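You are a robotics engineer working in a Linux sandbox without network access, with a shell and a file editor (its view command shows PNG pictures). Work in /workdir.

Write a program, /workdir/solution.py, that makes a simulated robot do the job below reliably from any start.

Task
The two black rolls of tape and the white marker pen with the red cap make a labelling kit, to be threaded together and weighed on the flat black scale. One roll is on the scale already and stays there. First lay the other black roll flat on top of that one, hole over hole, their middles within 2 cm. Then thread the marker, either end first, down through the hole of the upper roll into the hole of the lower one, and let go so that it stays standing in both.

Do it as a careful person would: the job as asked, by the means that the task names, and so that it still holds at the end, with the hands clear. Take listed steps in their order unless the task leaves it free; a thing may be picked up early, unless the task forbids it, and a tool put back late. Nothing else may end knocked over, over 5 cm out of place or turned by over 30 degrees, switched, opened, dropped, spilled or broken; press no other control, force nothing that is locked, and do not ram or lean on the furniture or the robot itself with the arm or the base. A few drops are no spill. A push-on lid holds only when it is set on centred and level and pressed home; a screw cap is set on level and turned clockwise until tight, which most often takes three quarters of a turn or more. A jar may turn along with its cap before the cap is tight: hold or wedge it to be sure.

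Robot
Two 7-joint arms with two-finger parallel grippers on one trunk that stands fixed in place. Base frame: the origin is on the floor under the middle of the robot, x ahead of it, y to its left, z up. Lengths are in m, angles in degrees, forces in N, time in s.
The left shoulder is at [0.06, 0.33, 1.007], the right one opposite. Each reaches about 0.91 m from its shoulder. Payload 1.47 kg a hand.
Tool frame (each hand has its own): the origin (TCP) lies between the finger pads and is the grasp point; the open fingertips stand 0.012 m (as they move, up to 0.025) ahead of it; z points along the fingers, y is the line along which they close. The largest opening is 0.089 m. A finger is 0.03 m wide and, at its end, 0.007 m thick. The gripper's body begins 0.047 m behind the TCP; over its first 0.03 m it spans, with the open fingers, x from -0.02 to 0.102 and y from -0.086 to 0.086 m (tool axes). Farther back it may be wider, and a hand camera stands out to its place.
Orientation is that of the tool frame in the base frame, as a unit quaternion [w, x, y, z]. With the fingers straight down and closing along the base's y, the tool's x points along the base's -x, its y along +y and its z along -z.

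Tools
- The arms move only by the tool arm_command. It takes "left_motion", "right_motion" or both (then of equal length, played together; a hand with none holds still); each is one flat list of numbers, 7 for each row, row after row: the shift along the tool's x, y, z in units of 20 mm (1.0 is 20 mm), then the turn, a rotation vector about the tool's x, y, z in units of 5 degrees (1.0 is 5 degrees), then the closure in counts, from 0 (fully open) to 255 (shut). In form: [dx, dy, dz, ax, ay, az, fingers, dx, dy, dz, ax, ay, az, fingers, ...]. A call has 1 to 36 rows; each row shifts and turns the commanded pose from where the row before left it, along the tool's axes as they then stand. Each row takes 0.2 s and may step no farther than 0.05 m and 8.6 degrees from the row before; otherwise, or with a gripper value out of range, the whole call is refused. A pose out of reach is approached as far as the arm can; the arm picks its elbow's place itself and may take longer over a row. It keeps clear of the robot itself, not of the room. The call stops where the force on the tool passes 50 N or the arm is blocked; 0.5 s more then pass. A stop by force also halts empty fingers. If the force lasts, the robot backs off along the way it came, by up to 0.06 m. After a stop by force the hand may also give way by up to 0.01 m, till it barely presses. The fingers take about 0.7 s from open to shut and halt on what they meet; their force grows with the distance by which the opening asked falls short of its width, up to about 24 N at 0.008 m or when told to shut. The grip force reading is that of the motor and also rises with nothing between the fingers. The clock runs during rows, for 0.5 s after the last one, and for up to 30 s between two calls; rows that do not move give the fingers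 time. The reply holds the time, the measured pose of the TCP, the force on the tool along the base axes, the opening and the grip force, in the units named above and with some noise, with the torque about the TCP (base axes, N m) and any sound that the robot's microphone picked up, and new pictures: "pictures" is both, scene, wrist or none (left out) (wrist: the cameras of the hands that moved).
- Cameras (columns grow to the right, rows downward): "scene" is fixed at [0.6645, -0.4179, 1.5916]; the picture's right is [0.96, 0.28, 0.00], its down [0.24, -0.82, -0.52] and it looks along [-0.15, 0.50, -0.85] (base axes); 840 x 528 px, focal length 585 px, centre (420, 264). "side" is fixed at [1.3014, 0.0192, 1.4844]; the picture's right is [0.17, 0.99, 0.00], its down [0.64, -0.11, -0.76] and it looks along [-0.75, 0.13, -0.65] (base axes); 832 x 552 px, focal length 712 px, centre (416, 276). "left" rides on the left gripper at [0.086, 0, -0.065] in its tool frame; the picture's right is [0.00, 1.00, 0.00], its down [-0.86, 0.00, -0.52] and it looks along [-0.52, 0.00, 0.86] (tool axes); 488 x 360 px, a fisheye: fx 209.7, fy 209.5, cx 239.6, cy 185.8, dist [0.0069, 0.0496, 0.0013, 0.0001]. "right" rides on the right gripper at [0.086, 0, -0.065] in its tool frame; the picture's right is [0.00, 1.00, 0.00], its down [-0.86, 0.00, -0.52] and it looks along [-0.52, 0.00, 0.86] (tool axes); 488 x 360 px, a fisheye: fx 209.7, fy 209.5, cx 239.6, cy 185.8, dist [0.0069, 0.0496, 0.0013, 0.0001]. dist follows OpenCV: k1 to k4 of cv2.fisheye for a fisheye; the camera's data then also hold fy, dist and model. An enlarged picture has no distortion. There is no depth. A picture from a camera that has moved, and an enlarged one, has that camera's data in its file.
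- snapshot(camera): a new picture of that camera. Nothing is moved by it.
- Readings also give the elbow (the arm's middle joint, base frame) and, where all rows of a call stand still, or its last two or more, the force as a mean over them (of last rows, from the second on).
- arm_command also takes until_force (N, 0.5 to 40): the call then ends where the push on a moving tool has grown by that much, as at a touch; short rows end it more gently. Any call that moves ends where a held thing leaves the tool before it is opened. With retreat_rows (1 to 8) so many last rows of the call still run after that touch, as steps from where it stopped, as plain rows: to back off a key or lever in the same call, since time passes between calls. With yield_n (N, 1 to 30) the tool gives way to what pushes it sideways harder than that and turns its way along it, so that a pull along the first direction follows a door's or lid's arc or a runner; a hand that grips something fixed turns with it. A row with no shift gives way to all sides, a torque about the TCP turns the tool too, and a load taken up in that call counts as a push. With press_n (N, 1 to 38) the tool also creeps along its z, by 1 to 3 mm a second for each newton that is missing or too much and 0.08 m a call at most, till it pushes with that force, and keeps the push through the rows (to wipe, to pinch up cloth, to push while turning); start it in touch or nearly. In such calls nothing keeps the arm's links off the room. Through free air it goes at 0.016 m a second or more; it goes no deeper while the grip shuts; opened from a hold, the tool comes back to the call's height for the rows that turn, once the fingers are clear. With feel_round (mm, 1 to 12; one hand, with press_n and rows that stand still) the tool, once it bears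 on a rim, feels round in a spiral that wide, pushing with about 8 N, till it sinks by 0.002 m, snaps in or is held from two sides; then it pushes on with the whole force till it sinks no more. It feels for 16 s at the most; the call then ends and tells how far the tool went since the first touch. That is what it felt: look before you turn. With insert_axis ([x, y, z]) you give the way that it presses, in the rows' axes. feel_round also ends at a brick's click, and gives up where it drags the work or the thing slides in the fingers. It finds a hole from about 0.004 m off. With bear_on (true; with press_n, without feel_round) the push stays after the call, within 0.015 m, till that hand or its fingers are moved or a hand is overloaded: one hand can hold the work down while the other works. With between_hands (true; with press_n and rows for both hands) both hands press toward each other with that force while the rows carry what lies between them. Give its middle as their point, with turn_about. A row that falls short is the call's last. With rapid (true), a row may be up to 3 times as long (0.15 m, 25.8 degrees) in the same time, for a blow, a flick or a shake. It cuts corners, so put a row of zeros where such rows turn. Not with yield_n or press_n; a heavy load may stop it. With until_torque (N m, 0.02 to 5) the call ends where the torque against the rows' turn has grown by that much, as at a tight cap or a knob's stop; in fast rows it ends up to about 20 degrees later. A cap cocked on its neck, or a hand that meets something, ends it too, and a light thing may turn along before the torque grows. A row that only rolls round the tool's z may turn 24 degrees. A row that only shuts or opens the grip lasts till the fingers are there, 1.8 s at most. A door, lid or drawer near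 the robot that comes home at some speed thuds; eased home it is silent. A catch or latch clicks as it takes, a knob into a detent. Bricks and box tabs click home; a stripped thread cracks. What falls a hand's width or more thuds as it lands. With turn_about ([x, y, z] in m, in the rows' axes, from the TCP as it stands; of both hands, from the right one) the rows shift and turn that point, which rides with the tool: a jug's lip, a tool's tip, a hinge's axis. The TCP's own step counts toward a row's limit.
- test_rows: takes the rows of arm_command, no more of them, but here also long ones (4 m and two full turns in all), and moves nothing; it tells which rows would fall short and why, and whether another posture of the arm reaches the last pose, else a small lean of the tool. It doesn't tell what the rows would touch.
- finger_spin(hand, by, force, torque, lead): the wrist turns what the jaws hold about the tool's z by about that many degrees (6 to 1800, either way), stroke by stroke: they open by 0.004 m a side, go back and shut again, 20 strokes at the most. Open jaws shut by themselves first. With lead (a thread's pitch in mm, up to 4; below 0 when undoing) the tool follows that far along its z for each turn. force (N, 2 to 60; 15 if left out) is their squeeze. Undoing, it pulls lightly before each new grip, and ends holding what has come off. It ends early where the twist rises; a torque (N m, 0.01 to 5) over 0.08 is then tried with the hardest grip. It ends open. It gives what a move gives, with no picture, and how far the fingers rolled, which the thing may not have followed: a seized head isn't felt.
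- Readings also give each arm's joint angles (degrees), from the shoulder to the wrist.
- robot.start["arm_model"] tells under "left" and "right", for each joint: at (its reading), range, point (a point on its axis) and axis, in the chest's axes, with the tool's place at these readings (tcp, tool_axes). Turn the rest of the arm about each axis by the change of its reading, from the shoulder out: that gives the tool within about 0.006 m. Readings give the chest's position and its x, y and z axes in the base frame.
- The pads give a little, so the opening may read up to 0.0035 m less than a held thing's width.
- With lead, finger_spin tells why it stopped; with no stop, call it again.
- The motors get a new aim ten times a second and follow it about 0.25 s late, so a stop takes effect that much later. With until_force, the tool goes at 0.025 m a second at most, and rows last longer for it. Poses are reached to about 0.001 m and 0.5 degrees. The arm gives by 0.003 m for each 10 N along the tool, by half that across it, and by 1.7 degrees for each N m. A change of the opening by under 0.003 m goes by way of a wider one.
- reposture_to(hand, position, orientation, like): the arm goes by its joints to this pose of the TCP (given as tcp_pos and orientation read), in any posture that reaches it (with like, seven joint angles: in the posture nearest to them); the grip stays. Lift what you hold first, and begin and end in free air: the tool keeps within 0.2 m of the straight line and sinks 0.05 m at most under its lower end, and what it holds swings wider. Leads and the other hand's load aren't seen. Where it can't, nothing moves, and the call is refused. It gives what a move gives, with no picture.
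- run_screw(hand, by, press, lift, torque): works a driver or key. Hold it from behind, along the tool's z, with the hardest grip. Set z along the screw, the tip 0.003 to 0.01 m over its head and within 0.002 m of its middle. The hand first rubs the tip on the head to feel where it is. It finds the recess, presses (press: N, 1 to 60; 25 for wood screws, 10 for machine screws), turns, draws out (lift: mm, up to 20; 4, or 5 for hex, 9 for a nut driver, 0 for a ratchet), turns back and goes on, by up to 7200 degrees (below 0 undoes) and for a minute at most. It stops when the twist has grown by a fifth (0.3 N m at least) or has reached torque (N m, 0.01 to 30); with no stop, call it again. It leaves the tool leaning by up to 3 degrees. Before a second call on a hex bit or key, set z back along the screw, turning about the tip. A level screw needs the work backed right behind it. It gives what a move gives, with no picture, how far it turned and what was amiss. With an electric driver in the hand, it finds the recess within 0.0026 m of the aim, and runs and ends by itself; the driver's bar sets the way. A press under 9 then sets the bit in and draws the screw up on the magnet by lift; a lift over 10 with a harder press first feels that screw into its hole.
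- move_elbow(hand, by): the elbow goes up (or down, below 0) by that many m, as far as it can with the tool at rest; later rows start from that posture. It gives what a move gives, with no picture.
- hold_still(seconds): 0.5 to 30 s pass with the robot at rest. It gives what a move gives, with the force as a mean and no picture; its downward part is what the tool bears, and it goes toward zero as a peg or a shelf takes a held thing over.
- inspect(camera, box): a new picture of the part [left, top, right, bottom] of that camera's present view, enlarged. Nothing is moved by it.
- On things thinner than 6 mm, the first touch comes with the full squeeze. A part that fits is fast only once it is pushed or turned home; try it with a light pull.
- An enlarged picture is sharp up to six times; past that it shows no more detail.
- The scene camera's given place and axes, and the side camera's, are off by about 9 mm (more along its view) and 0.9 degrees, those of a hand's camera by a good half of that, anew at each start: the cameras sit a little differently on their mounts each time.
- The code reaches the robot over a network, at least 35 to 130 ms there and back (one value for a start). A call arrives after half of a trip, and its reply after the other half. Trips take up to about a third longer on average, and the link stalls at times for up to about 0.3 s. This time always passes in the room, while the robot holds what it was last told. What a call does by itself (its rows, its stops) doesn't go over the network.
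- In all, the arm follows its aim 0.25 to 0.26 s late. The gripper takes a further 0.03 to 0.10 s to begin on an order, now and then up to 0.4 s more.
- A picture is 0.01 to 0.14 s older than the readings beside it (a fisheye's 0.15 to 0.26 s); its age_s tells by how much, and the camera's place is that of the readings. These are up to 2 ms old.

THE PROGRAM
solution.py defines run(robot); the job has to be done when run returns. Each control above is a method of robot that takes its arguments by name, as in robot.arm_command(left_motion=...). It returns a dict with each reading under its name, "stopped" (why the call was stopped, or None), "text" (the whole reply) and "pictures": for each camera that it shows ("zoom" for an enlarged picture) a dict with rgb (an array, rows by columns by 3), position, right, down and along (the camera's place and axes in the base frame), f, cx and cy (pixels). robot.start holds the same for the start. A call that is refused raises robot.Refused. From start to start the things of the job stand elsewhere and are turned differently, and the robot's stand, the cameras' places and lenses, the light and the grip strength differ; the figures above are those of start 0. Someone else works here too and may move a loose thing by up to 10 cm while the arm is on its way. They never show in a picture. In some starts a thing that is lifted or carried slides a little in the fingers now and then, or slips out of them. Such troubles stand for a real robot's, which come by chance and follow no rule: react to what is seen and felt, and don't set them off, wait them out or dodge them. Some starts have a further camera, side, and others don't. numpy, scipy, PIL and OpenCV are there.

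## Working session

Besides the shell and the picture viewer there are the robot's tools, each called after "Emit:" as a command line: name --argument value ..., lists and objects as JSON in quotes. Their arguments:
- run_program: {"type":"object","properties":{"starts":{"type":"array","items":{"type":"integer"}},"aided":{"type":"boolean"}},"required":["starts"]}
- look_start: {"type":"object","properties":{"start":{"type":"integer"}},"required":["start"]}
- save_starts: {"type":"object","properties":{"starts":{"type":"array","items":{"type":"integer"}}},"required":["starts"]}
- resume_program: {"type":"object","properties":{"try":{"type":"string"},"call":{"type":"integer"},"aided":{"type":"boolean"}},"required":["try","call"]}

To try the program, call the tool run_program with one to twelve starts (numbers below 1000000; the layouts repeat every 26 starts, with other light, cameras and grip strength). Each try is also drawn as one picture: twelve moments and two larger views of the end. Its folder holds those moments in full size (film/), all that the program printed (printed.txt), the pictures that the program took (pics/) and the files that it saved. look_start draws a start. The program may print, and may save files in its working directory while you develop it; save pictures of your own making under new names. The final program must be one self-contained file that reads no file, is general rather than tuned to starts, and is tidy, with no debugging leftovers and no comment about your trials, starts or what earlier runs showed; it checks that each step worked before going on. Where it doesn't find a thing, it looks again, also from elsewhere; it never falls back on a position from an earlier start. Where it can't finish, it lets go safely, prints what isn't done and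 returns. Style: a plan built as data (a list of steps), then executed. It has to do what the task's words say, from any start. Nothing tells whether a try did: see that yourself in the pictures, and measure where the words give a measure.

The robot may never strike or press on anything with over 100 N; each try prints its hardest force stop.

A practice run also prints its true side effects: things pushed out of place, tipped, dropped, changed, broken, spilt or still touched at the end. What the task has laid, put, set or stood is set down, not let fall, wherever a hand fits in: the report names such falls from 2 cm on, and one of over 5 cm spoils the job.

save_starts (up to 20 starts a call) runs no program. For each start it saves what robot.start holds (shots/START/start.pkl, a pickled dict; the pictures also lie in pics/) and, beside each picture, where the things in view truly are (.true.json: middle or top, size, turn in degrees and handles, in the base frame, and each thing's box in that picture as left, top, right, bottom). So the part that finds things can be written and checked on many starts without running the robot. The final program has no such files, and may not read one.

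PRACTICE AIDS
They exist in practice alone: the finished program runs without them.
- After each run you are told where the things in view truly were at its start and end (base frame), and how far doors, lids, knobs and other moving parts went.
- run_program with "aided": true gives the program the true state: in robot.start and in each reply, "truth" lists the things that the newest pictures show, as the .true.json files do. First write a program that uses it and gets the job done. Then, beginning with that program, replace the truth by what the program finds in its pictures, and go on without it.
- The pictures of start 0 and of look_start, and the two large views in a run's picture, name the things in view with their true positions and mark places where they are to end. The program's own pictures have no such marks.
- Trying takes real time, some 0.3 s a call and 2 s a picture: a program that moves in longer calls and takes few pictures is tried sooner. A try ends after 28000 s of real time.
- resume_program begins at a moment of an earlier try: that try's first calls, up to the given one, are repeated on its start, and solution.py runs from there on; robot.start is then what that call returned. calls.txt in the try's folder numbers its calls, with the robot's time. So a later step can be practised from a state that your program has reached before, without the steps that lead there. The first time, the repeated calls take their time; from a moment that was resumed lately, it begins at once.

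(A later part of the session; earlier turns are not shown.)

```bash
cd /workdir && cat src/c_fit.py src/d_room.py
```

```text
def fit_roll(view, guess):
    """The roll's pose from the outer edge of its core, or None if no such edge is there."""
    image = cv2.GaussianBlur(view.rgb[..., 0] ** 2.2, None, 1.0)
    frame = np.array(across(guess.axis))
    step = max(1.5 * view.pixel_size(guess.at), 0.0005)

    def posed(values):
        return Thing(guess.at + values[:3], unit(guess.axis + values[3:] @ frame))

    def misses(values, rays):
        roll = posed(values)
        offset = roll.at - view.pose.at
        hits = rays * ((offset @ roll.axis) / (rays @ roll.axis))[:, None]
        radial = np.linalg.norm(hits - offset, axis=1) - CORE_RADIUS
        return np.concatenate([radial / view.pixel_size(roll.at), values[3:] / 0.3])

    def solve(values, rays):
        return least_squares(misses, values, args=(rays,), loss="cauchy", f_scale=0.7,
                             x_scale=[1e-3, 1e-3, 1e-3, 0.05, 0.05])

    def either_side(roll, radii):
        outward = circle(roll.axis, 72)[:, None]
        spokes = roll.at + outward * np.array(radii)[None, :, None]
        return spokes, view.sample(spokes - step * outward, image), view.sample(spokes + step * outward, image)

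    def rim_evidence(fit):
        _, inner, outer = either_side(posed(fit.x), [ROLL_RADIUS])
        return np.tanh(np.abs(np.log((inner + 200) / (outer + 200))) / 0.4).mean() - 0.15 * np.hypot(*fit.x[3:])

    values = np.zeros(5)
    for span in (0.007, 0.004, 0.0015, 0.001):
        spokes, inner, outer = either_side(posed(values), CORE_RADIUS + np.linspace(-span, span, 61))
        clear = inner > 1.5 * outer + 100
        drop = (inner - outer) * clear
        weights = np.maximum(drop - 0.7 * drop.max(axis=1, keepdims=True), 1e-9)
        edge = np.einsum("ij,ijk->ik", weights, spokes) / weights.sum(axis=1, keepdims=True)
        rays = (edge - view.pose.at)[clear.any(axis=1) & view.shows(edge)]
        if len(rays) < 30:
            return None
        fit = solve(values, rays)
        values = fit.x
    # The core looks the same with its axis mirrored about the line of sight; the roll's rim does not.
    roll = posed(values)
    sight = unit(view.pose.at - roll.at)
    mirrored = 2 * (roll.axis @ sight) * sight - roll.axis
    if mirrored @ guess.axis > 0.2:
        fit = max(fit, solve(np.append(values[:3], frame @ mirrored / (mirrored @ guess.axis)), rays), key=rim_evidence)
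    inliers = np.sum(np.abs(fit.fun[:-2]) < 1.0) / 72
    return replace(posed(fit.x), score=inliers) if inliers > 0.55 else None


def pen_edges(view, middles, axes):
    """For many marker poses: points on its outline and colour borders, the way out of the
    coloured part at each, and whether that part is red (or else white)."""
    side = unit(np.cross(axes, view.pose.at - middles))[:, None]
    front, along = np.cross(side, axes[:, None]), axes[:, None]
    arc = np.linspace(-0.5, 0.5, 5)[None, :, None]
    edges = []
    for stations, radius, red in ((np.linspace(-0.06, -0.023, 9), CAP_RADIUS, True),
                                  (np.linspace(-0.014, 0.056, 15), PEN_RADIUS, False),
                                  (np.array([0.062, 0.065]), PEN_RADIUS, True)):
        edges += [(middles[:, None] + along * stations[None, :, None] + radius * way, way, red) for way in (side, -side)]
    for station, radius, way, red in ((CAP_EDGE, CAP_RADIUS, 1, True), (BAND_EDGE, PEN_RADIUS, -1, False),
                                      (PLUG_EDGE, PEN_RADIUS, -1, True), (PEN_HALF, PEN_RADIUS, 1, True),
                                      (-PEN_HALF, 0.007, -1, True)):
        face_shows = (abs(station) == PEN_HALF) & (way * np.sum((view.pose.at - middles) * axes, axis=1) > PEN_HALF)
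        bulge = np.where(face_shows, -1.0, 1.0)[:, None, None] * front * np.sqrt(1 - arc ** 2)
        edges.append((middles[:, None] + station * along + radius * (side * arc + bulge), way * along, red))
    return (np.hstack([points for points, _, _ in edges]),
            np.hstack([np.broadcast_to(way, points.shape) for points, way, _ in edges]),
            np.hstack([np.full(points.shape[1], red) for points, _, red in edges]))


def fit_pen(view, guess, spread, hidden):
    """The marker's pose near a guess, scored by how well its edges show. Spread: shifts along it,
    sideways and toward the camera, then its turns sideways and toward the camera."""
    side = unit(np.cross(guess.axis, view.pose.at - guess.at))
    frame = np.array([guess.axis, side, np.cross(side, guess.axis)])
    spread, pixel = np.array(spread), view.pixel_size(guess.at)

    def poses(trials):
        return guess.at + trials[:, :3] @ frame, unit(guess.axis + trials[:, 3:] @ frame[1:])

    def rating(step):
        rgb = cv2.GaussianBlur(view.rgb, None, max(0.7, 0.6 * step / pixel))
        cues = np.dstack([np.clip(redness(rgb) / 0.45, 0, 1), 2 * lightness(rgb)])

        def rate(trials):
            points, outward, red = pen_edges(view, *poses(trials))
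            change = np.tanh(view.sample(points - step * outward, cues) - view.sample(points + step * outward, cues))
            evidence = np.where(red, change[..., 0], change[..., 1]) * (view.shows(points) & ~hidden(points))
            return evidence.sum(axis=1) - 0.15 * np.sum((trials / spread) ** 2, axis=1)

        return rate

    def misses(values, found, normals, used):
        points = pen_edges(view, *poses(values[None]))[0][0]
        return np.concatenate([np.sum((view.project(points) - found) * normals, axis=1)[used], 0.3 * values / spread])

    values, _ = climb(rating(0.002), spread, 5, 1000)
    light = cv2.GaussianBlur(view.rgb ** 2.2, None, 0.8)
    for span in (0.002, 0.0012, 0.0008):
        points, outward = (part[0][:, None] for part in pen_edges(view, *poses(values[None]))[:2])
        lines = points + outward * np.linspace(-1, 1, 41)[None, :, None] * max(span, 1.5 * pixel)
        inner, outer = (view.sample(lines + way * 1.2 * pixel * outward, light) for way in (-1, 1))
        change = np.linalg.norm(inner - outer, axis=-1)
        weights = np.maximum(change - 0.7 * change.max(axis=1, keepdims=True), 1e-9)
        found = view.project(np.einsum("ij,ijk->ik", weights, lines) / weights.sum(axis=1, keepdims=True))
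        normals = unit(view.project(lines[:, -1]) - view.project(lines[:, 0]))
        used = ((change.max(axis=1) > 0.12 * np.linalg.norm(inner + outer, axis=-1).mean(axis=1))
                & (np.abs(change.argmax(axis=1) - 20) < 20) & (view.shows(points) & ~hidden(points))[:, 0])
        values = least_squares(misses, values, args=(found, normals, used), loss="cauchy", f_scale=0.5,
                               x_scale=spread).x
    score = rating(max(0.0006, 1.5 * pixel))(values[None])[0]
    return Thing(*(part[0] for part in poses(values[None])), float(score))


def solve_mount(pictures, cores):
    """A hand camera's mounting error from several sights of one core (in each camera's axes).
    Also gives the core's place and the largest disagreement between the sights."""
    cameras = [View(picture).pose for picture in pictures]

    def errors(values):
        return np.array([(camera.inward(values[6:]) - values[:3]) @ turn(values[3:6]) - core
                         for camera, core in zip(cameras, cores)])

    def misses(values):
        error, sight = errors(values), unit(np.array(cores))
        depth = np.sum(error * sight, axis=1, keepdims=True) * sight
        return np.concatenate([((error - depth) / 0.0002 + depth / 0.0006).ravel(),
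                               values[:3] / 0.004, values[3:6] / 0.009])

    first = np.concatenate([np.zeros(6), cameras[0].outward(cores[0])])
    values = least_squares(misses, first, x_scale=1e-3).x
    return values[:6], values[6:], float(np.linalg.norm(errors(values), axis=1).max())


# ---------------------------------------------------------------------------- free space

def fingertip(opening):
    """How far the fingertips stand ahead of the TCP; they swing forward as they close."""
    return np.sqrt(0.055 ** 2 - (opening / 2 - 0.009) ** 2) - 0.0296


def hand_points(opening):
    """Points on the hand's surface in the tool frame."""
    tip, half = fingertip(opening), opening / 2
    finger = [(x, half + out, tip - back) for x in (-FINGER_HALF, 0, FINGER_HALF)
              for out, back in ((0, 0), (0.007, 0), (0.007, 0.01), (0.014, 0.014), (0.015, 0.028),
                                (0.018, 0.043))]
    links = [(x, y, z) for x in (-0.009, 0.009)
             for y, z in ((half + 0.035, tip - 0.058), (0.065 + half / 2, -0.05 - half * 0.4))]
    body = [(x * depth, y, z) for x in (-1, 1) for y in (0.01, 0.053)
            for depth, z in ((0.024, -0.047), (0.032, -0.1), (0.04, -0.15))]
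    wrist = [(x * 0.045, 0.035, z) for x in (-1, 1) for z in (-0.2, -0.26)]
    fittings = [(-0.056, 0.018, -0.08), (-0.056, 0.018, -0.125), (0.098, 0.013, -0.058),
                (0.11, 0.013, -0.08), (0.076, 0.013, -0.072)]
    points = np.array(finger + links + body + wrist + fittings)
    return np.vstack([points, points * [1, -1, 1]])


def roll_points(roll):
    rim = roll.at + ROLL_RADIUS * circle(roll.axis, 16)
    return np.vstack([rim, rim - ROLL_HEIGHT * roll.axis])


def pen_hull(pen):
    rim = pen.at + (CAP_RADIUS + 0.001) * circle(pen.axis, 6)
    return np.vstack([rim + station * pen.axis for station in np.linspace(-PEN_HALF, PEN_HALF, 5)])


def bare_bench(view, seeds):
    """Mask of the plain surface that spreads from the seeds, across the painted line too."""
    rgb = cv2.GaussianBlur(view.rgb, None, 1.2)
    light = lightness(rgb)
    tint = np.log(rgb + 12) - light[..., None]
    slope = np.hypot(*np.gradient(light)) + np.hypot(*np.gradient(tint[..., 0] - tint[..., 2]))
    columns, rows = view.project(seeds[view.shows(seeds)]).astype(int).T
    plain = slope[rows, columns] < 0.012
    if plain.sum() < 8:
        return np.zeros(light.shape, np.uint8)
    rows, columns = rows[plain], columns[plain]
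    shade = light - np.quantile(light[rows, columns], 0.6)
    hue = np.linalg.norm(tint - np.median(tint[rows, columns], axis=0), axis=-1)
    grey = (slope < 0.022) & (hue < 0.09) & (shade > -0.6) & (shade < 0.3)
    yellow = (tint[..., :2].min(axis=-1) - tint[..., 2] > 0.35) & (shade > -0.3) & (redness(rgb) < 0.25)
    mask = grey.astype(np.uint8) | cv2.dilate(yellow.astype(np.uint8), np.ones((9, 9), np.uint8))
    mask = cv2.morphologyEx(mask, cv2.MORPH_OPEN, np.ones((5, 5), np.uint8))
    count, labels = cv2.connectedComponents(mask, connectivity=4)
    seeded = np.bincount(labels[rows, columns], minlength=count) >= max(3, 0.08 * len(rows))
    areas = np.bincount(labels.ravel(), minlength=count) * seeded
    seeded &= areas > 0.2 * areas[1:].max(initial=0)
    seeded[0] = False
    return cv2.morphologyEx(seeded[labels].astype(np.uint8), cv2.MORPH_CLOSE, np.ones((3, 3), np.uint8))


class Room:
    """What is known of the bench. A place counts as free where a camera saw bare bench behind it."""

    def __init__(self):
        self.bench = BENCH_GUESS
        self.base = self.roll = self.pen = None
        self.seeds = np.zeros((0, 2))
        self.sights = []
        self.front, self.right_end = np.inf, np.inf

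    def grid(self, height):
        return level_grid(self.bench + height, np.arange(0.3, 1.05, 0.002), np.arange(-0.7, 0.7, 0.002))

    def sow_seeds(self):
        """Mark places that are mostly bare bench: around the things and between them."""
        places = np.array([self.base.at, self.pen.at, self.roll.at])
        between = [a + part * (b - a) for a, b in zip(places, np.roll(places, 1, axis=0))
                   for part in np.linspace(0, 1, 25)]
        around = [place + radius * circle(UP, 24) for place in places[1:] for radius in (0.055, 0.085)]
        seeds = np.vstack([between, *around, self.base.at + (SCALE_RADIUS - 0.015) * circle(UP, 36)])[:, :2]
        seeds = seeds[np.linalg.norm(seeds - self.base.at[:2], axis=1) > SCALE_RADIUS - 0.02]
        self.seeds = np.vstack([self.seeds, seeds])

    def add(self, view, doubt=0.0, wanted=None):
        """Take in a picture whose camera may be off by doubt; wanted outlines the thing to grasp."""
        mask = bare_bench(view, np.column_stack([self.seeds, np.full(len(self.seeds), self.bench)]))
        if not mask.any():
            return
        places = self.grid(0.0)[::4, ::4]
        bare = places[view.sample(places, mask) > 0]
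        if len(bare) > 200:
            self.front = min(self.front, np.quantile(bare[:, 0], 0.005) + doubt)
            self.right_end = min(self.right_end, np.quantile(bare[:, 1], 0.005) + doubt)
        if wanted is not None:
            outline = cv2.convexHull(np.clip(view.project(wanted), -999, 1999).astype(np.int32))
            cv2.fillConvexPoly(mask, outline, 1)
            cv2.polylines(mask, [outline], True, 1, 9 + int(0.006 / view.pixel_size(wanted[0])))
        mask[[0, -1]] = mask[:, [0, -1]] = 0
        depth = cv2.distanceTransform(mask, cv2.DIST_L2, 5) - cv2.distanceTransform(1 - mask, cv2.DIST_L2, 5)
        self.sights.append((view, depth, doubt))

    def seen_free(self, points):
        """How far each point is from anything but bare bench, in the picture that shows it best."""
        free = np.full(points.shape[:-1], -0.02)
        for view, depth, doubt in self.sights:
            size = np.linalg.norm(points - view.pose.at, axis=-1) / view.picture["f"]
            free = np.maximum(free, np.where(view.shows(points), view.sample(points, depth) * size - doubt, -1))
        return free

    def beyond_end(self, points):
        """How far points stand out past the bench's right end, where its frame rises."""
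        limit = min(self.right_end + 0.04, self.base.at[1] - 0.11)
        front = self.front if np.isfinite(self.front) else self.base.at[0] - 0.25
        return np.minimum(limit - points[..., 1], points[..., 0] - front + 0.03)

    def from_things(self, points, wanted):
        """Distance of points from the rolls and the marker, other than the wanted one."""
        gaps = [np.full(points.shape[:-1], 1.0)]
        for roll in (self.base, self.roll):
            if roll is not None and roll is not wanted:
                offset = points - roll.at
                gaps.append(np.maximum(np.linalg.norm(offset[..., :2], axis=-1) - ROLL_RADIUS, offset[..., 2]))
        if self.pen is not None and self.pen is not wanted:
            offset = points - self.pen.at
            along = np.clip(offset @ self.pen.axis, -PEN_HALF, PEN_HALF)[..., None]
            gaps.append(np.linalg.norm(offset - along * self.pen.axis, axis=-1) - CAP_RADIUS)
        return np.min(gaps, axis=0)

    def risk(self, poses, shape, wanted=None):
        """For each pose of a shape (points in the tool frame), a cost for what it might touch."""
        points = np.array([pose.outward(shape) for pose in poses])
        height = points[..., 2] - self.bench
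        free = self.seen_free(points)
        free[points[..., 0] < self.front] = 1.0
        over_scale = np.linalg.norm(points[..., :2] - self.base.at[:2], axis=-1) < SCALE_RADIUS
        free[over_scale] = np.maximum(free, height - SCALE_HEIGHT - 0.008)[over_scale]
        odds = np.interp(height, [0.025, 0.04, 0.07, 0.1, 0.15], [1.0, 0.55, 0.4, 0.15, 0.0])
        unknown = odds * np.interp(free, [-0.008, 0.0, 0.005, 0.03], [6.0, 3.0, 0.8, 0.0])
        known = np.interp(self.from_things(points, wanted), [-0.005, 0.002, 0.015], [12.0, 3.0, 0.0])
        barred = 20.0 * ((height < 0) | (self.beyond_end(points) > 0))
        costs = unknown + known + barred
        return 0.6 * costs.max(axis=1) + 4 * costs.mean(axis=1)
```

```bash
cd /workdir && cat src/e_arm.py src/f_job.py
```

```text
# ---------------------------------------------------------------------------- arms

class Chain:
    """Kinematics of one arm, for many postures at a time."""

    def __init__(self, start, hand):
        model = start["arm_model"][hand]
        chest = Pose(np.array(start["chest position"]), np.array(start["chest axes"]).T)
        self.rest = np.radians(model["at"])
        self.low, self.high = np.radians(model["range"]).T
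        self.pivots = chest.outward(np.array(model["point"]))
        self.hinges = unit(np.array(model["axis"]) @ chest.axes.T)
        self.tool = Pose(chest.outward(np.array(model["tcp"])), chest.axes @ np.array(model["tool_axes"]).T)
        self.shoulder = self.pivots[0]

    def forward(self, joints):
        """Tool places and axes, and each joint's pivot and hinge."""
        rotation, shift = np.tile(np.eye(3), (len(joints), 1, 1)), np.zeros((len(joints), 3))
        pivots, hinges = [], []
        for pivot, hinge, angle in zip(self.pivots, self.hinges, (joints - self.rest).T):
            pivots.append(rotation @ pivot + shift)
            hinges.append(rotation @ hinge)
            skew, angle = np.cross(np.eye(3), hinge), angle[:, None, None]
            rotation = rotation @ (np.eye(3) + np.sin(angle) * skew + (1 - np.cos(angle)) * (skew @ skew))
            shift = pivots[-1] - rotation @ pivot
        return rotation @ self.tool.at + shift, rotation @ self.tool.axes, np.stack(pivots, 1), np.stack(hinges, 1)

    def poses(self, joints):
        return [Pose(at, axes) for at, axes in zip(*self.forward(joints)[:2])]

    def inverse(self, at, axes, joints, rounds):
        """Joints for the given tool poses, from the given joints on, and what they miss by."""
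        for _ in range(rounds):
            now_at, now_axes, pivots, hinges = self.forward(joints)
            error = np.hstack([at - now_at, 0.15 * np.cross(now_axes, axes, axis=1).sum(axis=2)])
            slopes = np.concatenate([np.cross(hinges, now_at[:, None] - pivots), 0.3 * hinges], axis=2)
            normal = slopes.transpose(0, 2, 1) @ slopes + 3e-4 * np.eye(6)
            change = (slopes @ np.linalg.solve(normal, error[..., None]))[..., 0]
            change *= np.minimum(1, 0.4 / (np.abs(change).max(axis=1, keepdims=True) + 1e-9))
            joints = np.clip(joints + change, self.low + 0.1, self.high - 0.1)
        return joints, np.linalg.norm(at - now_at, axis=1) + 0.2 * np.linalg.norm(axes - now_axes, axis=(1, 2))

    def strain(self, joints, room):
        """A cost for postures near a limit, stretched out, folded up, or with elbow or wrist badly placed."""
        pivots = self.forward(joints)[2]
        elbow, wrist = pivots[:, 3], pivots[:, 4]
        margins = np.degrees(np.minimum(joints - self.low, self.high - joints))
        shortfalls = [np.maximum(0, 1 - margins / 35).sum(axis=1) * 2,
                      (np.linalg.norm(wrist - self.shoulder, axis=1) - 0.6) / 0.035,
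                      (self.shoulder[2] + 0.06 - elbow[:, 2]) / 0.1,
                      (0.14 - elbow[:, 1] * np.sign(self.shoulder[1])) / 0.06,
                      (room.bench + 0.15 - wrist[:, 2]) / 0.035,
                      (room.beyond_end(wrist) + 0.06) / 0.015,
                      (room.beyond_end((wrist + elbow) / 2 + [0.06, 0, 0]) + 0.06) / 0.015,
                      0.8 - np.abs(np.degrees(joints[:, 5])) / 25,
                      (40 - np.degrees(joints[:, 3])) / 15,
                      (np.degrees(joints[:, 3]) - 133) / 5]
        return np.sum(np.maximum(0, shortfalls) ** 2, axis=0)

    def postures(self, courses, now, room, tries=14):
        """For each course (a list of poses), first postures and their costs, best first.
        The cost is infinite where the arm cannot follow the course from that posture."""
        random = np.random.default_rng(1)
        seeds = np.radians([0, 30, 0, 95, 0, 30, 0] + random.normal(size=(tries, 7)) * [25, 15, 30, 15, 70, 40, 90])
        seeds[0] = now
        joints, worst, first = np.tile(seeds, (len(courses), 1)), 0.0, None
        for poses in zip(*courses):
            at = np.repeat([pose.at for pose in poses], tries, axis=0)
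            axes = np.repeat([pose.axes for pose in poses], tries, axis=0)
            joints, miss = self.inverse(at, axes, joints, 40 if first is None else 14)
            first = joints if first is None else first
            worst = np.maximum(worst, np.where(miss < 0.001, self.strain(joints, room), np.inf))
        costs = (worst + 0.07 * np.abs(first - now).sum(axis=1)).reshape(-1, tries)
        order = np.argsort(costs, axis=1)
        return (np.take_along_axis(first.reshape(-1, tries, 7), order[..., None], axis=1),
                np.take_along_axis(costs, order, axis=1))


class Arm:
    """One arm with its gripper and camera."""

    def __init__(self, robot, name, room):
        self.robot, self.name, self.room = robot, name, room
        self.chain = Chain(robot.start, name)
        self.readings = robot.start
        self.goal = self.pose
        self.opening = MAX_OPENING
        self.lens = robot.start["pictures"][name]
        self.camera_axes = self.pose.axes.T @ View(self.lens).pose.axes
        self.mount, self.calibrated = np.zeros(6), False
        self.load, self.load_shape, self.load_width = None, np.zeros((0, 3)), 0.0
        self.settled, self.parked = True, False

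    @property
    def pose(self):
        w, x, y, z = self.readings[f"{self.name}_orientation"]
        return Pose(np.array(self.readings[f"{self.name}_tcp_pos"]), Rotation.from_quat([x, y, z, w]).as_matrix())

    @property
    def joints(self):
        return np.radians(self.readings[f"{self.name}_joint angles"])

    @property
    def width(self):
        return self.readings[f"{self.name}_grip_width"]

    @property
    def shape(self):
        return np.vstack([hand_points(max(self.width, 0.0)), self.load_shape])

    def bearing(self, point):
        return azimuth_of(point - self.chain.shoulder)

    def postures(self, courses, tries=14):
        return self.chain.postures(courses, self.joints, self.room, tries)

    def take_in(self, reply):
        """Keep a move's readings and notice a load that is gone."""
        self.readings, self.settled, self.parked = reply, False, False
        distance, angle = self.pose.gap(self.goal)
        short = distance > 0.006 or angle > 3
        if reply["stopped"] or short:
            self.goal = self.pose
        if self.load is not None and self.width < 0.5 * self.load_width:
            self.drop_load()
            raise Slipped(self.pose.at)
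        return reply["stopped"] or ("the arm fell short" if short else None)

    def carry(self, thing, outline):
        """Note where the held thing and the points of its outline are now."""
        self.load, self.load_shape = thing.seen_from(self.pose), self.pose.inward(outline)
        return thing

    def drop_load(self):
        self.load, self.load_shape = None, np.zeros((0, 3))

    def rows(self, poses, step, turn_step):
        """Rows that lead from the commanded pose through the poses, and the pose after each."""
        closure = float(np.clip(255 * (1 - self.opening / MAX_OPENING), 0, 255))
        rows, reached = [], [self.goal]
        for pose in poses:
            origin = reached[-1]
            distance, angle = origin.gap(pose)
            count = max(1, int(np.ceil(max(distance / step, angle / turn_step))))
            for part in np.arange(1, count + 1) / count:
                before, after = reached[-1], origin.towards(pose, part)
                spin = Rotation.from_matrix(before.axes.T @ after.axes).as_rotvec(degrees=True)
                rows.append([*(before.inward(after.at) / 0.02).tolist(), *(spin / 5).tolist(), closure])
                reached.append(after)
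        return rows, reached[1:]

    def can_follow(self, poses):
        rows, _ = self.rows(poses, 1.0, 45.0)
        reply = self.robot.test_rows(**{f"{self.name}_motion": sum(rows, [])})
        return "fall short" not in reply["text"]

    def follow(self, poses, step=0.025, **guards):
        """Move on straight lines through the poses; gives the reason if it stopped early."""
        rows, reached = self.rows(poses, step, 6.0)
        for first in range(0, len(rows), 36):
            self.goal = reached[first:first + 36][-1]
            motion = {f"{self.name}_motion": sum(rows[first:first + 36], [])}
            stopped = self.take_in(self.robot.arm_command(**motion, **guards))
            if stopped:
                return stopped
        return None

    def slide(self, *poses, step=0.025):
        stopped = self.follow(poses, step)
        if stopped:
            raise Setback(f"the {self.name} arm did not get there ({stopped})")

    def line_up(self, pose):
        """Go to a pose and take out the error that is left."""
        self.slide(pose, step=0.015)
        self.rest()
        distance, angle = self.pose.gap(pose)
        if distance > 0.001 or angle > 0.7:
            self.goal = self.pose.towards(pose, 0.3)
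            self.slide(pose)

    def lower(self, depth, step=0.002):
        """Go straight down by up to depth; tells whether something was touched."""
        return bool(self.follow([self.goal.moved(-depth * UP)], step, until_force=2.0))

    def rise(self, height):
        """Go straight up until the lowest point of hand and load is that high above the bench."""
        lack = self.room.bench + height - self.goal.outward(self.shape)[:, 2].min()
        if lack > 0.003:
            self.follow([self.goal.moved(min(lack, 0.01) * UP), self.goal.moved(lack * UP)], 0.018)

    def rest(self, seconds=0.5):
        if not self.settled or seconds > 0.5:
            self.take_in(self.robot.hold_still(seconds=seconds))
            self.settled = True

    def grip(self, *openings):
        for self.opening in openings:
            self.follow([self.goal])

    def routes(self, joints):
        """Series of postures that lead to the given one on a near straight way and keep their height."""
        start, shape = self.joints, self.shape
        ends = self.chain.poses(np.array([start, joints]))
        end_points = np.array([pose.outward(shape) for pose in ends])
        floor = min(end_points[..., 2].min(), self.room.bench + 0.12) - 0.012
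        wall = max(self.room.beyond_end(end_points).max(), 0.0) + 0.005
        for legs, arch, inward in ((1, 0, 0), (2, 0.01, 0), (3, 0.02, 0), (4, 0.04, 0), (5, 0.04, 0.1)):
            parts = np.linspace(0, 1, legs + 1)[:, None]
            stops = start + parts * (joints - start)
            bow = np.sin(np.pi * parts) * [-inward, inward, arch]
            stops[1:-1] = self.chain.inverse(ends[0].at + parts * (ends[1].at - ends[0].at) + bow,
                                             self.chain.forward(stops)[1], stops, 15)[0][1:-1]
            ways = [self.chain.poses(np.linspace(a, b, 11)) for a, b in zip(stops, stops[1:])]
            points = np.array([pose.outward(shape) for way in ways for pose in way])
            places = np.array([[pose.at for pose in way] for way in ways])
            stray = places - np.linspace(places[:, 0], places[:, -1], 11, axis=1)
            if (points[..., 2].min() > floor and self.room.beyond_end(points).max() < wall
                    and stray[..., 2].min() > -0.035 and np.linalg.norm(stray, axis=-1).max() < 0.07
                    and np.all(stops[1:-1, 3] < FOLDED_ELBOW)):
                yield stops[1:]

    def travel(self, pose, *onward):
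        """Go through free air to a pose, in a posture from which the onward poses can be followed."""
        for _ in range(4):
            if self.joints[3] > FOLDED_ELBOW:
                self.follow([self.goal.moved(0.04 * heading(self.bearing(self.goal.at)))])
            postures, costs = (part[0] for part in self.postures([[pose, *onward]], tries=80))
            varied, before = [], self.joints
            for joints in postures[np.isfinite(costs)]:
                if all(np.abs(joints - other).max() > 0.25 for other in varied):
                    varied.append(joints)
            for stops in islice(chain.from_iterable(map(self.routes, varied[:16])), 20):
                if self.pass_through(stops, pose):
                    return
                if not np.allclose(before, self.joints, atol=0.02):
                    break
            else:
                break
        raise NoWay(f"the {self.name} arm found no way")

    def pass_through(self, stops, last):
        for joints, pose in zip(stops, self.chain.poses(stops)[:-1] + [last]):
            x, y, z, w = Rotation.from_matrix(pose.axes).as_quat().tolist()
            try:
                reply = self.robot.reposture_to(hand=self.name, position=pose.at.tolist(), orientation=[w, x, y, z],
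                                                like=np.degrees(joints).tolist())
            except self.robot.Refused:
                return False
            self.goal = pose
            stopped = self.take_in(reply)
            if stopped:
                raise Setback(f"the {self.name} arm was stopped on its way ({stopped})")
        return True

    def park(self):
        """Draw the hand back in front of its shoulder, clear of the bench and the other arm."""
        if not self.parked:
            self.rise(0.13)
            self.travel(Pose(self.chain.shoulder + [0.3, 0.2 if self.name == "left" else 0.0, 0.03], aim(0, 0)))
            self.parked = True

    def hides(self, points):
        """Which points the fingers or the gripper's body may hide from the hand's camera."""
        local, camera = self.pose.inward(points), CAMERA_AT + self.camera_axes @ self.mount[:3]

        def crossing(x):
            return camera + (local - camera) * ((camera[0] - x) / np.maximum(camera[0] - local[..., :1], 1e-3))

        hidden = crossing(0.024)[..., 2] < -0.046
        for x in (FINGER_HALF, -FINGER_HALF):
            aside, ahead = np.abs(crossing(x)[..., 1]) - self.width / 2, crossing(x)[..., 2]
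            hidden |= (local[..., 0] < x) & (aside > 0.001) & (aside < 0.02) & (ahead < fingertip(self.width))
        return hidden

    def snapshot(self):
        self.rest()
        return View(self.robot.snapshot(camera=self.name)["pictures"][self.name], self.mount)

    def zoom(self, point, radius):
        """An enlarged picture of what lies within radius of the point."""
        self.rest()
        right, down, along = (self.pose.axes @ self.camera_axes).T
        view = View(dict(self.lens, position=self.pose.outward(CAMERA_AT), right=right, down=down, along=along),
                    self.mount)
        rim = view.project(point + radius * circle(unit(point - view.pose.at), 12))
        size = np.array(view.rgb.shape[1::-1])
        low, high = np.clip(rim.min(axis=0), 0, size - 30), np.clip(rim.max(axis=0), 30, size)
        reply = self.robot.inspect(camera=self.name, box=[*low.tolist(), *high.tolist()])
        return View(reply["pictures"]["zoom"], self.mount)


# ---------------------------------------------------------------------------- grasps

@dataclass
class Grasp:
    """A way to take a thing: fingers tilted toward an azimuth, at a height above its underside."""
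    arm: Arm
    azimuth: float
    tilt: float
    opening: float
    height: float
    end: float = 0.0  # marker only: +1 if the plug will point down, -1 if the cap will
    relay: bool = False  # this arm cannot deliver it, and will set it down within better reach

    def on_roll(self, roll):
        axes = aim(self.azimuth, self.tilt)
        behind = min(FINGER_HALF, 0.003 / np.tan(np.radians(self.tilt) + 1e-6))
        corner = (self.height - ROLL_HEIGHT) * UP - behind * heading(self.azimuth)
        lean = swing(UP, roll.axis)
        return Pose(roll.at + lean @ (corner - axes @ [-FINGER_HALF, 0, fingertip(2 * ROLL_RADIUS)]), lean @ axes)

    def on_pen(self, pen):
        way = self.end * pen.axis
        axes = aim(azimuth_of(way), self.tilt + np.degrees(np.arcsin(way[2])))
        corner = pen.at - 0.009 * way + (self.height - CAP_RADIUS) * np.cross(axes[:, 1], way)
        return Pose(corner - axes @ [-FINGER_HALF, 0, fingertip(2 * PEN_RADIUS)], axes)

    def on(self, thing):
        return self.on_pen(thing) if self.end else self.on_roll(thing)

    def resembles(self, other):
        return (self.arm is other.arm and self.end == other.end and abs(self.tilt - other.tilt) < 8
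                and angle_between(heading(self.azimuth), heading(other.azimuth)) < 12
                and self.height == other.height)


def holding(load, at, axis, axes):
    """The tool pose, turned least from the given axes, that gives the load this place and axis."""
    axes = swing(axes @ load.axis, axis) @ axes
    return Pose(at - axes @ load.at, axes)


def pen_upright(load, grasp, tip, azimuth):
    """The tool pose that stands the held marker on a point, the camera on the azimuth's side."""
    return holding(load, tip + PEN_HALF * UP, -grasp.end * UP, aim(azimuth, grasp.tilt - 90))


def roll_level(load, grasp, top, azimuth):
    return holding(load, top, UP, aim(azimuth, grasp.tilt))


# ---------------------------------------------------------------------------- looking

class Eyes:
    """Finds and measures the things, and keeps the room up to date."""

    def __init__(self, robot, room, arms):
        self.robot, self.room, self.arms = robot, room, arms
        self.fixed = [name for name in ("scene", "side") if name in robot.start["pictures"]]

    def clear_way(self, arm):
        for other in self.arms:
            if other is not arm:
                other.park()

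    def fixed_views(self):
        return [View(self.robot.snapshot(camera=name)["pictures"][name]) for name in self.fixed]

    def wider_views(self):
        """Sets of pictures for a search, at ever more effort."""
        yield self.fixed_views()
        self.clear_way(None)
        yield self.fixed_views()
        for arm in self.arms:
            for x, y in ((0.5, 0.25), (0.68, 0.25), (0.68, 0.05), (0.5, 0.05)):
                self.clear_way(arm)
                self.look_at(arm, np.array([x, y * np.sign(arm.chain.shoulder[1]), self.room.bench]), 0.3)
                yield [arm.snapshot()]

    def find_all(self):
        """Place the three things roughly; the roll on the scale is the one with dark around it."""
        room, rolls, pens, shades = self.room, [], [], []
        first = [View(picture) for picture in self.robot.start["pictures"].values()]
        for views in chain([first], self.wider_views()):
            for view in views:
                pens += find_pens(view, room.grid(PEN_RADIUS))
                for roll in find_rolls(view, room.grid(ROLL_HEIGHT + SCALE_HEIGHT / 2)):
                    rings = roll.at + circle(UP, 36)[None] * np.array([0.026, 0.055, 0.07])[:, None, None]
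                    light = lightness(view.sample(rings))
                    rolls.append(roll)
                    shades.append(np.quantile(light[1:], 0.35) - np.median(light[0]))
            votes = [Thing(roll.at, UP, sum(other.score for other in rolls if flat_distance(other.at, roll.at) < 0.06)
                           + roll.score) for roll in rolls]
            pair = distinct(votes, 0.08)[:2]
            if len(pair) == 2 and pens:
                room.base, room.roll = sorted(pair, key=lambda thing: np.mean(
                    [shade for roll, shade in zip(rolls, shades) if flat_distance(roll.at, thing.at) < 0.06]))
                room.base.at[2] = room.bench + SCALE_HEIGHT + ROLL_HEIGHT
                room.roll.at[2] = room.bench + ROLL_HEIGHT
                room.pen = distinct(pens, 0.05)[0]
                room.sow_seeds()
                for view in first:
                    room.add(view, doubt=0.025)
                return
        raise Setback("the rolls and the marker were not all found")

    def look_at(self, arm, point, height=0.25, unlike=()):
        """Bring the camera above a point, turned differently from the poses in unlike."""
        bearing, poses, costs = arm.bearing(point), [], []
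        for back, twist, tilt in product((0, 0.04, 0.1, 0.18, 0.28), range(-75, 76, 25), (5, 20, 32, 45)):
            axes = aim(bearing + twist, tilt)
            camera = np.append(point[:2], self.room.bench + height) - back * heading(bearing)
            if angle_between(point - camera, axes @ CAMERA_ALONG) < 36:
                poses.append(Pose(camera - axes @ CAMERA_AT, axes))
                variety = min([poses[-1].gap(other)[1] for other in unlike] + [50])
                costs.append(12 * back + (abs(tilt - 20) + abs(twist) / 2) / 60 + (50 - variety) / 6)
        costs += arm.postures([[pose] for pose in poses], tries=8)[1][:, 0]
        costs += self.room.risk(poses, hand_points(MAX_OPENING) * 1.05)
        arm.rise(min(0.11, height - 0.13))
        if arm.opening != MAX_OPENING:
            arm.grip(MAX_OPENING)
        for index in np.argsort(costs)[:4]:
            with suppress(NoWay):
                return arm.travel(poses[index])
        raise Setback(f"the {arm.name} camera cannot get a view")

    def rolls_in(self, view, centre, reach):
        """Measured rolls near a point, be they on the bench, on the scale or on one another."""
        xs, ys = (np.arange(middle - reach, middle + reach, 0.0015) for middle in centre[:2])
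        levels = self.room.bench + ROLL_HEIGHT + np.array([0, SCALE_HEIGHT, SCALE_HEIGHT + ROLL_HEIGHT])
        rough = [roll for level in levels for roll in find_rolls(view, level_grid(level, xs, ys))]
        rolls = distinct([roll for roll in (fit_roll(view, guess) for guess in rough) if roll], 0.01)
        for roll in rolls:
            if angle_between(roll.axis, UP) < 9:
                roll.axis = UP
        return sorted(rolls, key=lambda roll: np.linalg.norm(roll.at - centre))

    def roll_near(self, arm, place, reach):
        rolls = self.rolls_in(arm.zoom(place, reach + ROLL_RADIUS), place, reach + ROLL_RADIUS)
        return rolls[0] if rolls and flat_distance(rolls[0].at, place) < reach else None

    def is_base(self, roll):
        offset = roll.at - self.room.base.at
        return np.hypot(*offset[:2]) < 0.03 and abs(offset[2]) < 0.009

    def calibrate(self, arm, place):
        """Find the hand camera's mounting error from four sides of a roll; gives that roll's place."""
        pictures, cores, poses = [], [], []
        for height, reach in ((0.3, 0.13), (0.21, 0.05), (0.21, 0.05), (0.21, 0.05)):
            self.look_at(arm, place, height, poses)
            view = arm.zoom(place, reach)
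            rolls = self.rolls_in(view, place, reach)
            if not rolls:
                raise Lost("a roll is not where it was")
            place = rolls[0].at
            poses.append(arm.pose)
            pictures.append(view.picture)
            cores.append(view.pose.inward(place))
        mount, place, disagreement = solve_mount(pictures, cores)
        if disagreement > 0.003:
            raise Setback("the roll moved while the camera was calibrated on it")
        arm.mount, arm.calibrated = mount, True
        self.room.add(View(pictures[0], mount))
        return place

    def loose_rolls(self, view, centre, reach):
        return [roll for roll in self.rolls_in(view, centre, reach) if not self.is_base(roll)]

    def pens_in(self, view, centre, reach, hidden):
        """Measured markers that lie near a point, on the bench or on the scale."""
        xs, ys = (np.arange(middle - reach, middle + reach, 0.002) for middle in centre[:2])
        levels = self.room.bench + CAP_RADIUS + np.array([0, SCALE_HEIGHT])
        rough = distinct([pen for level in levels for pen in find_pens(view, level_grid(level, xs, ys))], 0.05)
        pens = [fit_pen(view, guess, [0.004, 0.002, 0.01, 0.03, 0.12], hidden) for guess in rough]
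        return [self.resting(pen, view) for pen in pens if pen.score > PEN_PROOF]

    def resting(self, pen, view):
        """A marker measured as nearly level with the bench or the scale is taken to lie on it."""
        for level in self.room.bench + CAP_RADIUS + np.array([0, SCALE_HEIGHT]):
            rays = pen.at + np.outer([-PEN_HALF, PEN_HALF], pen.axis) - view.pose.at
            if np.abs(view.pose.at[2] + rays[:, 2] - level).max() < 0.008:
                ends = view.pose.at + rays * (level - view.pose.at[2]) / rays[:, 2:]
                return Thing(ends.mean(axis=0), unit(ends[1] - ends[0]), pen.score)
        return pen

    def search(self, kind):
        """Find the loose roll or the marker anew, roughly."""
        room = self.room
        for views in self.wider_views():
            if kind == "pen":
                found = [pen for view in views for pen in find_pens(view, room.grid(PEN_RADIUS))]
            else:
                found = [roll for view in views for roll in find_rolls(view, room.grid(ROLL_HEIGHT))
                         if flat_distance(roll.at, room.base.at) > 0.06]
            for thing in distinct(found, 0.06):
                yield thing

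    def study(self, arm, kind):
        """Measure the loose roll or the marker from above, and the bench around it."""
        room = self.room
        for guess in chain([getattr(room, kind)], self.search(kind)):
            for _ in range(2):
                self.clear_way(arm)
                self.look_at(arm, guess.at)
                view = arm.zoom(guess.at, 0.17)
                found = (self.pens_in(view, guess.at, 0.2, arm.hides) if kind == "pen"
                         else self.loose_rolls(view, guess.at, 0.2))
                if not found:
                    break
                centred, guess = flat_distance(found[0].at, guess.at) < 0.05, found[0]
                setattr(room, kind, guess)
                if centred:
                    room.add(view, wanted=pen_hull(guess) if kind == "pen" else roll_points(guess))
                    room.add(arm.snapshot(), doubt=0.003)
                    return guess
        raise Setback(f"the {kind} is nowhere to be seen")

    def held_roll(self, arm):
        """Measure anew how the roll sits in the fingers."""
        guess = arm.load.carried_by(arm.pose)
        view = arm.zoom(guess.at, 0.055)
        first, second = across(guess.axis)
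        steps = np.arange(-0.06, 0.06, 0.001)
        grid = guess.at + steps[:, None, None] * first + steps[None, :, None] * second
        for rough in find_rolls(view, grid, guess.axis) + [guess]:
            roll = fit_roll(view, rough)
            if roll and abs(arm.pose.inward(roll.at)[1]) < 0.006 and np.linalg.norm(roll.at - guess.at) < 0.025:
                return arm.carry(roll, roll_points(roll))
        raise Setback("the roll is not seen in the fingers")

    def held_pen(self, arm):
        """Measure anew how the marker sits in the fingers."""
        guess = arm.load.carried_by(arm.pose)
        view = arm.zoom(guess.at, 0.085)
        pens = [fit_pen(view, guess, spread, arm.hides) for spread in
                ([0.003, 0.001, 0.003, 0.015, 0.06], [0.012, 0.001, 0.008, 0.015, 0.25])]
        pen = max(pens, key=lambda pen: pen.score)
        if pen.score < PEN_PROOF:
            raise Setback("the marker is not seen in the fingers")
        return arm.carry(pen, pen_hull(pen))
```

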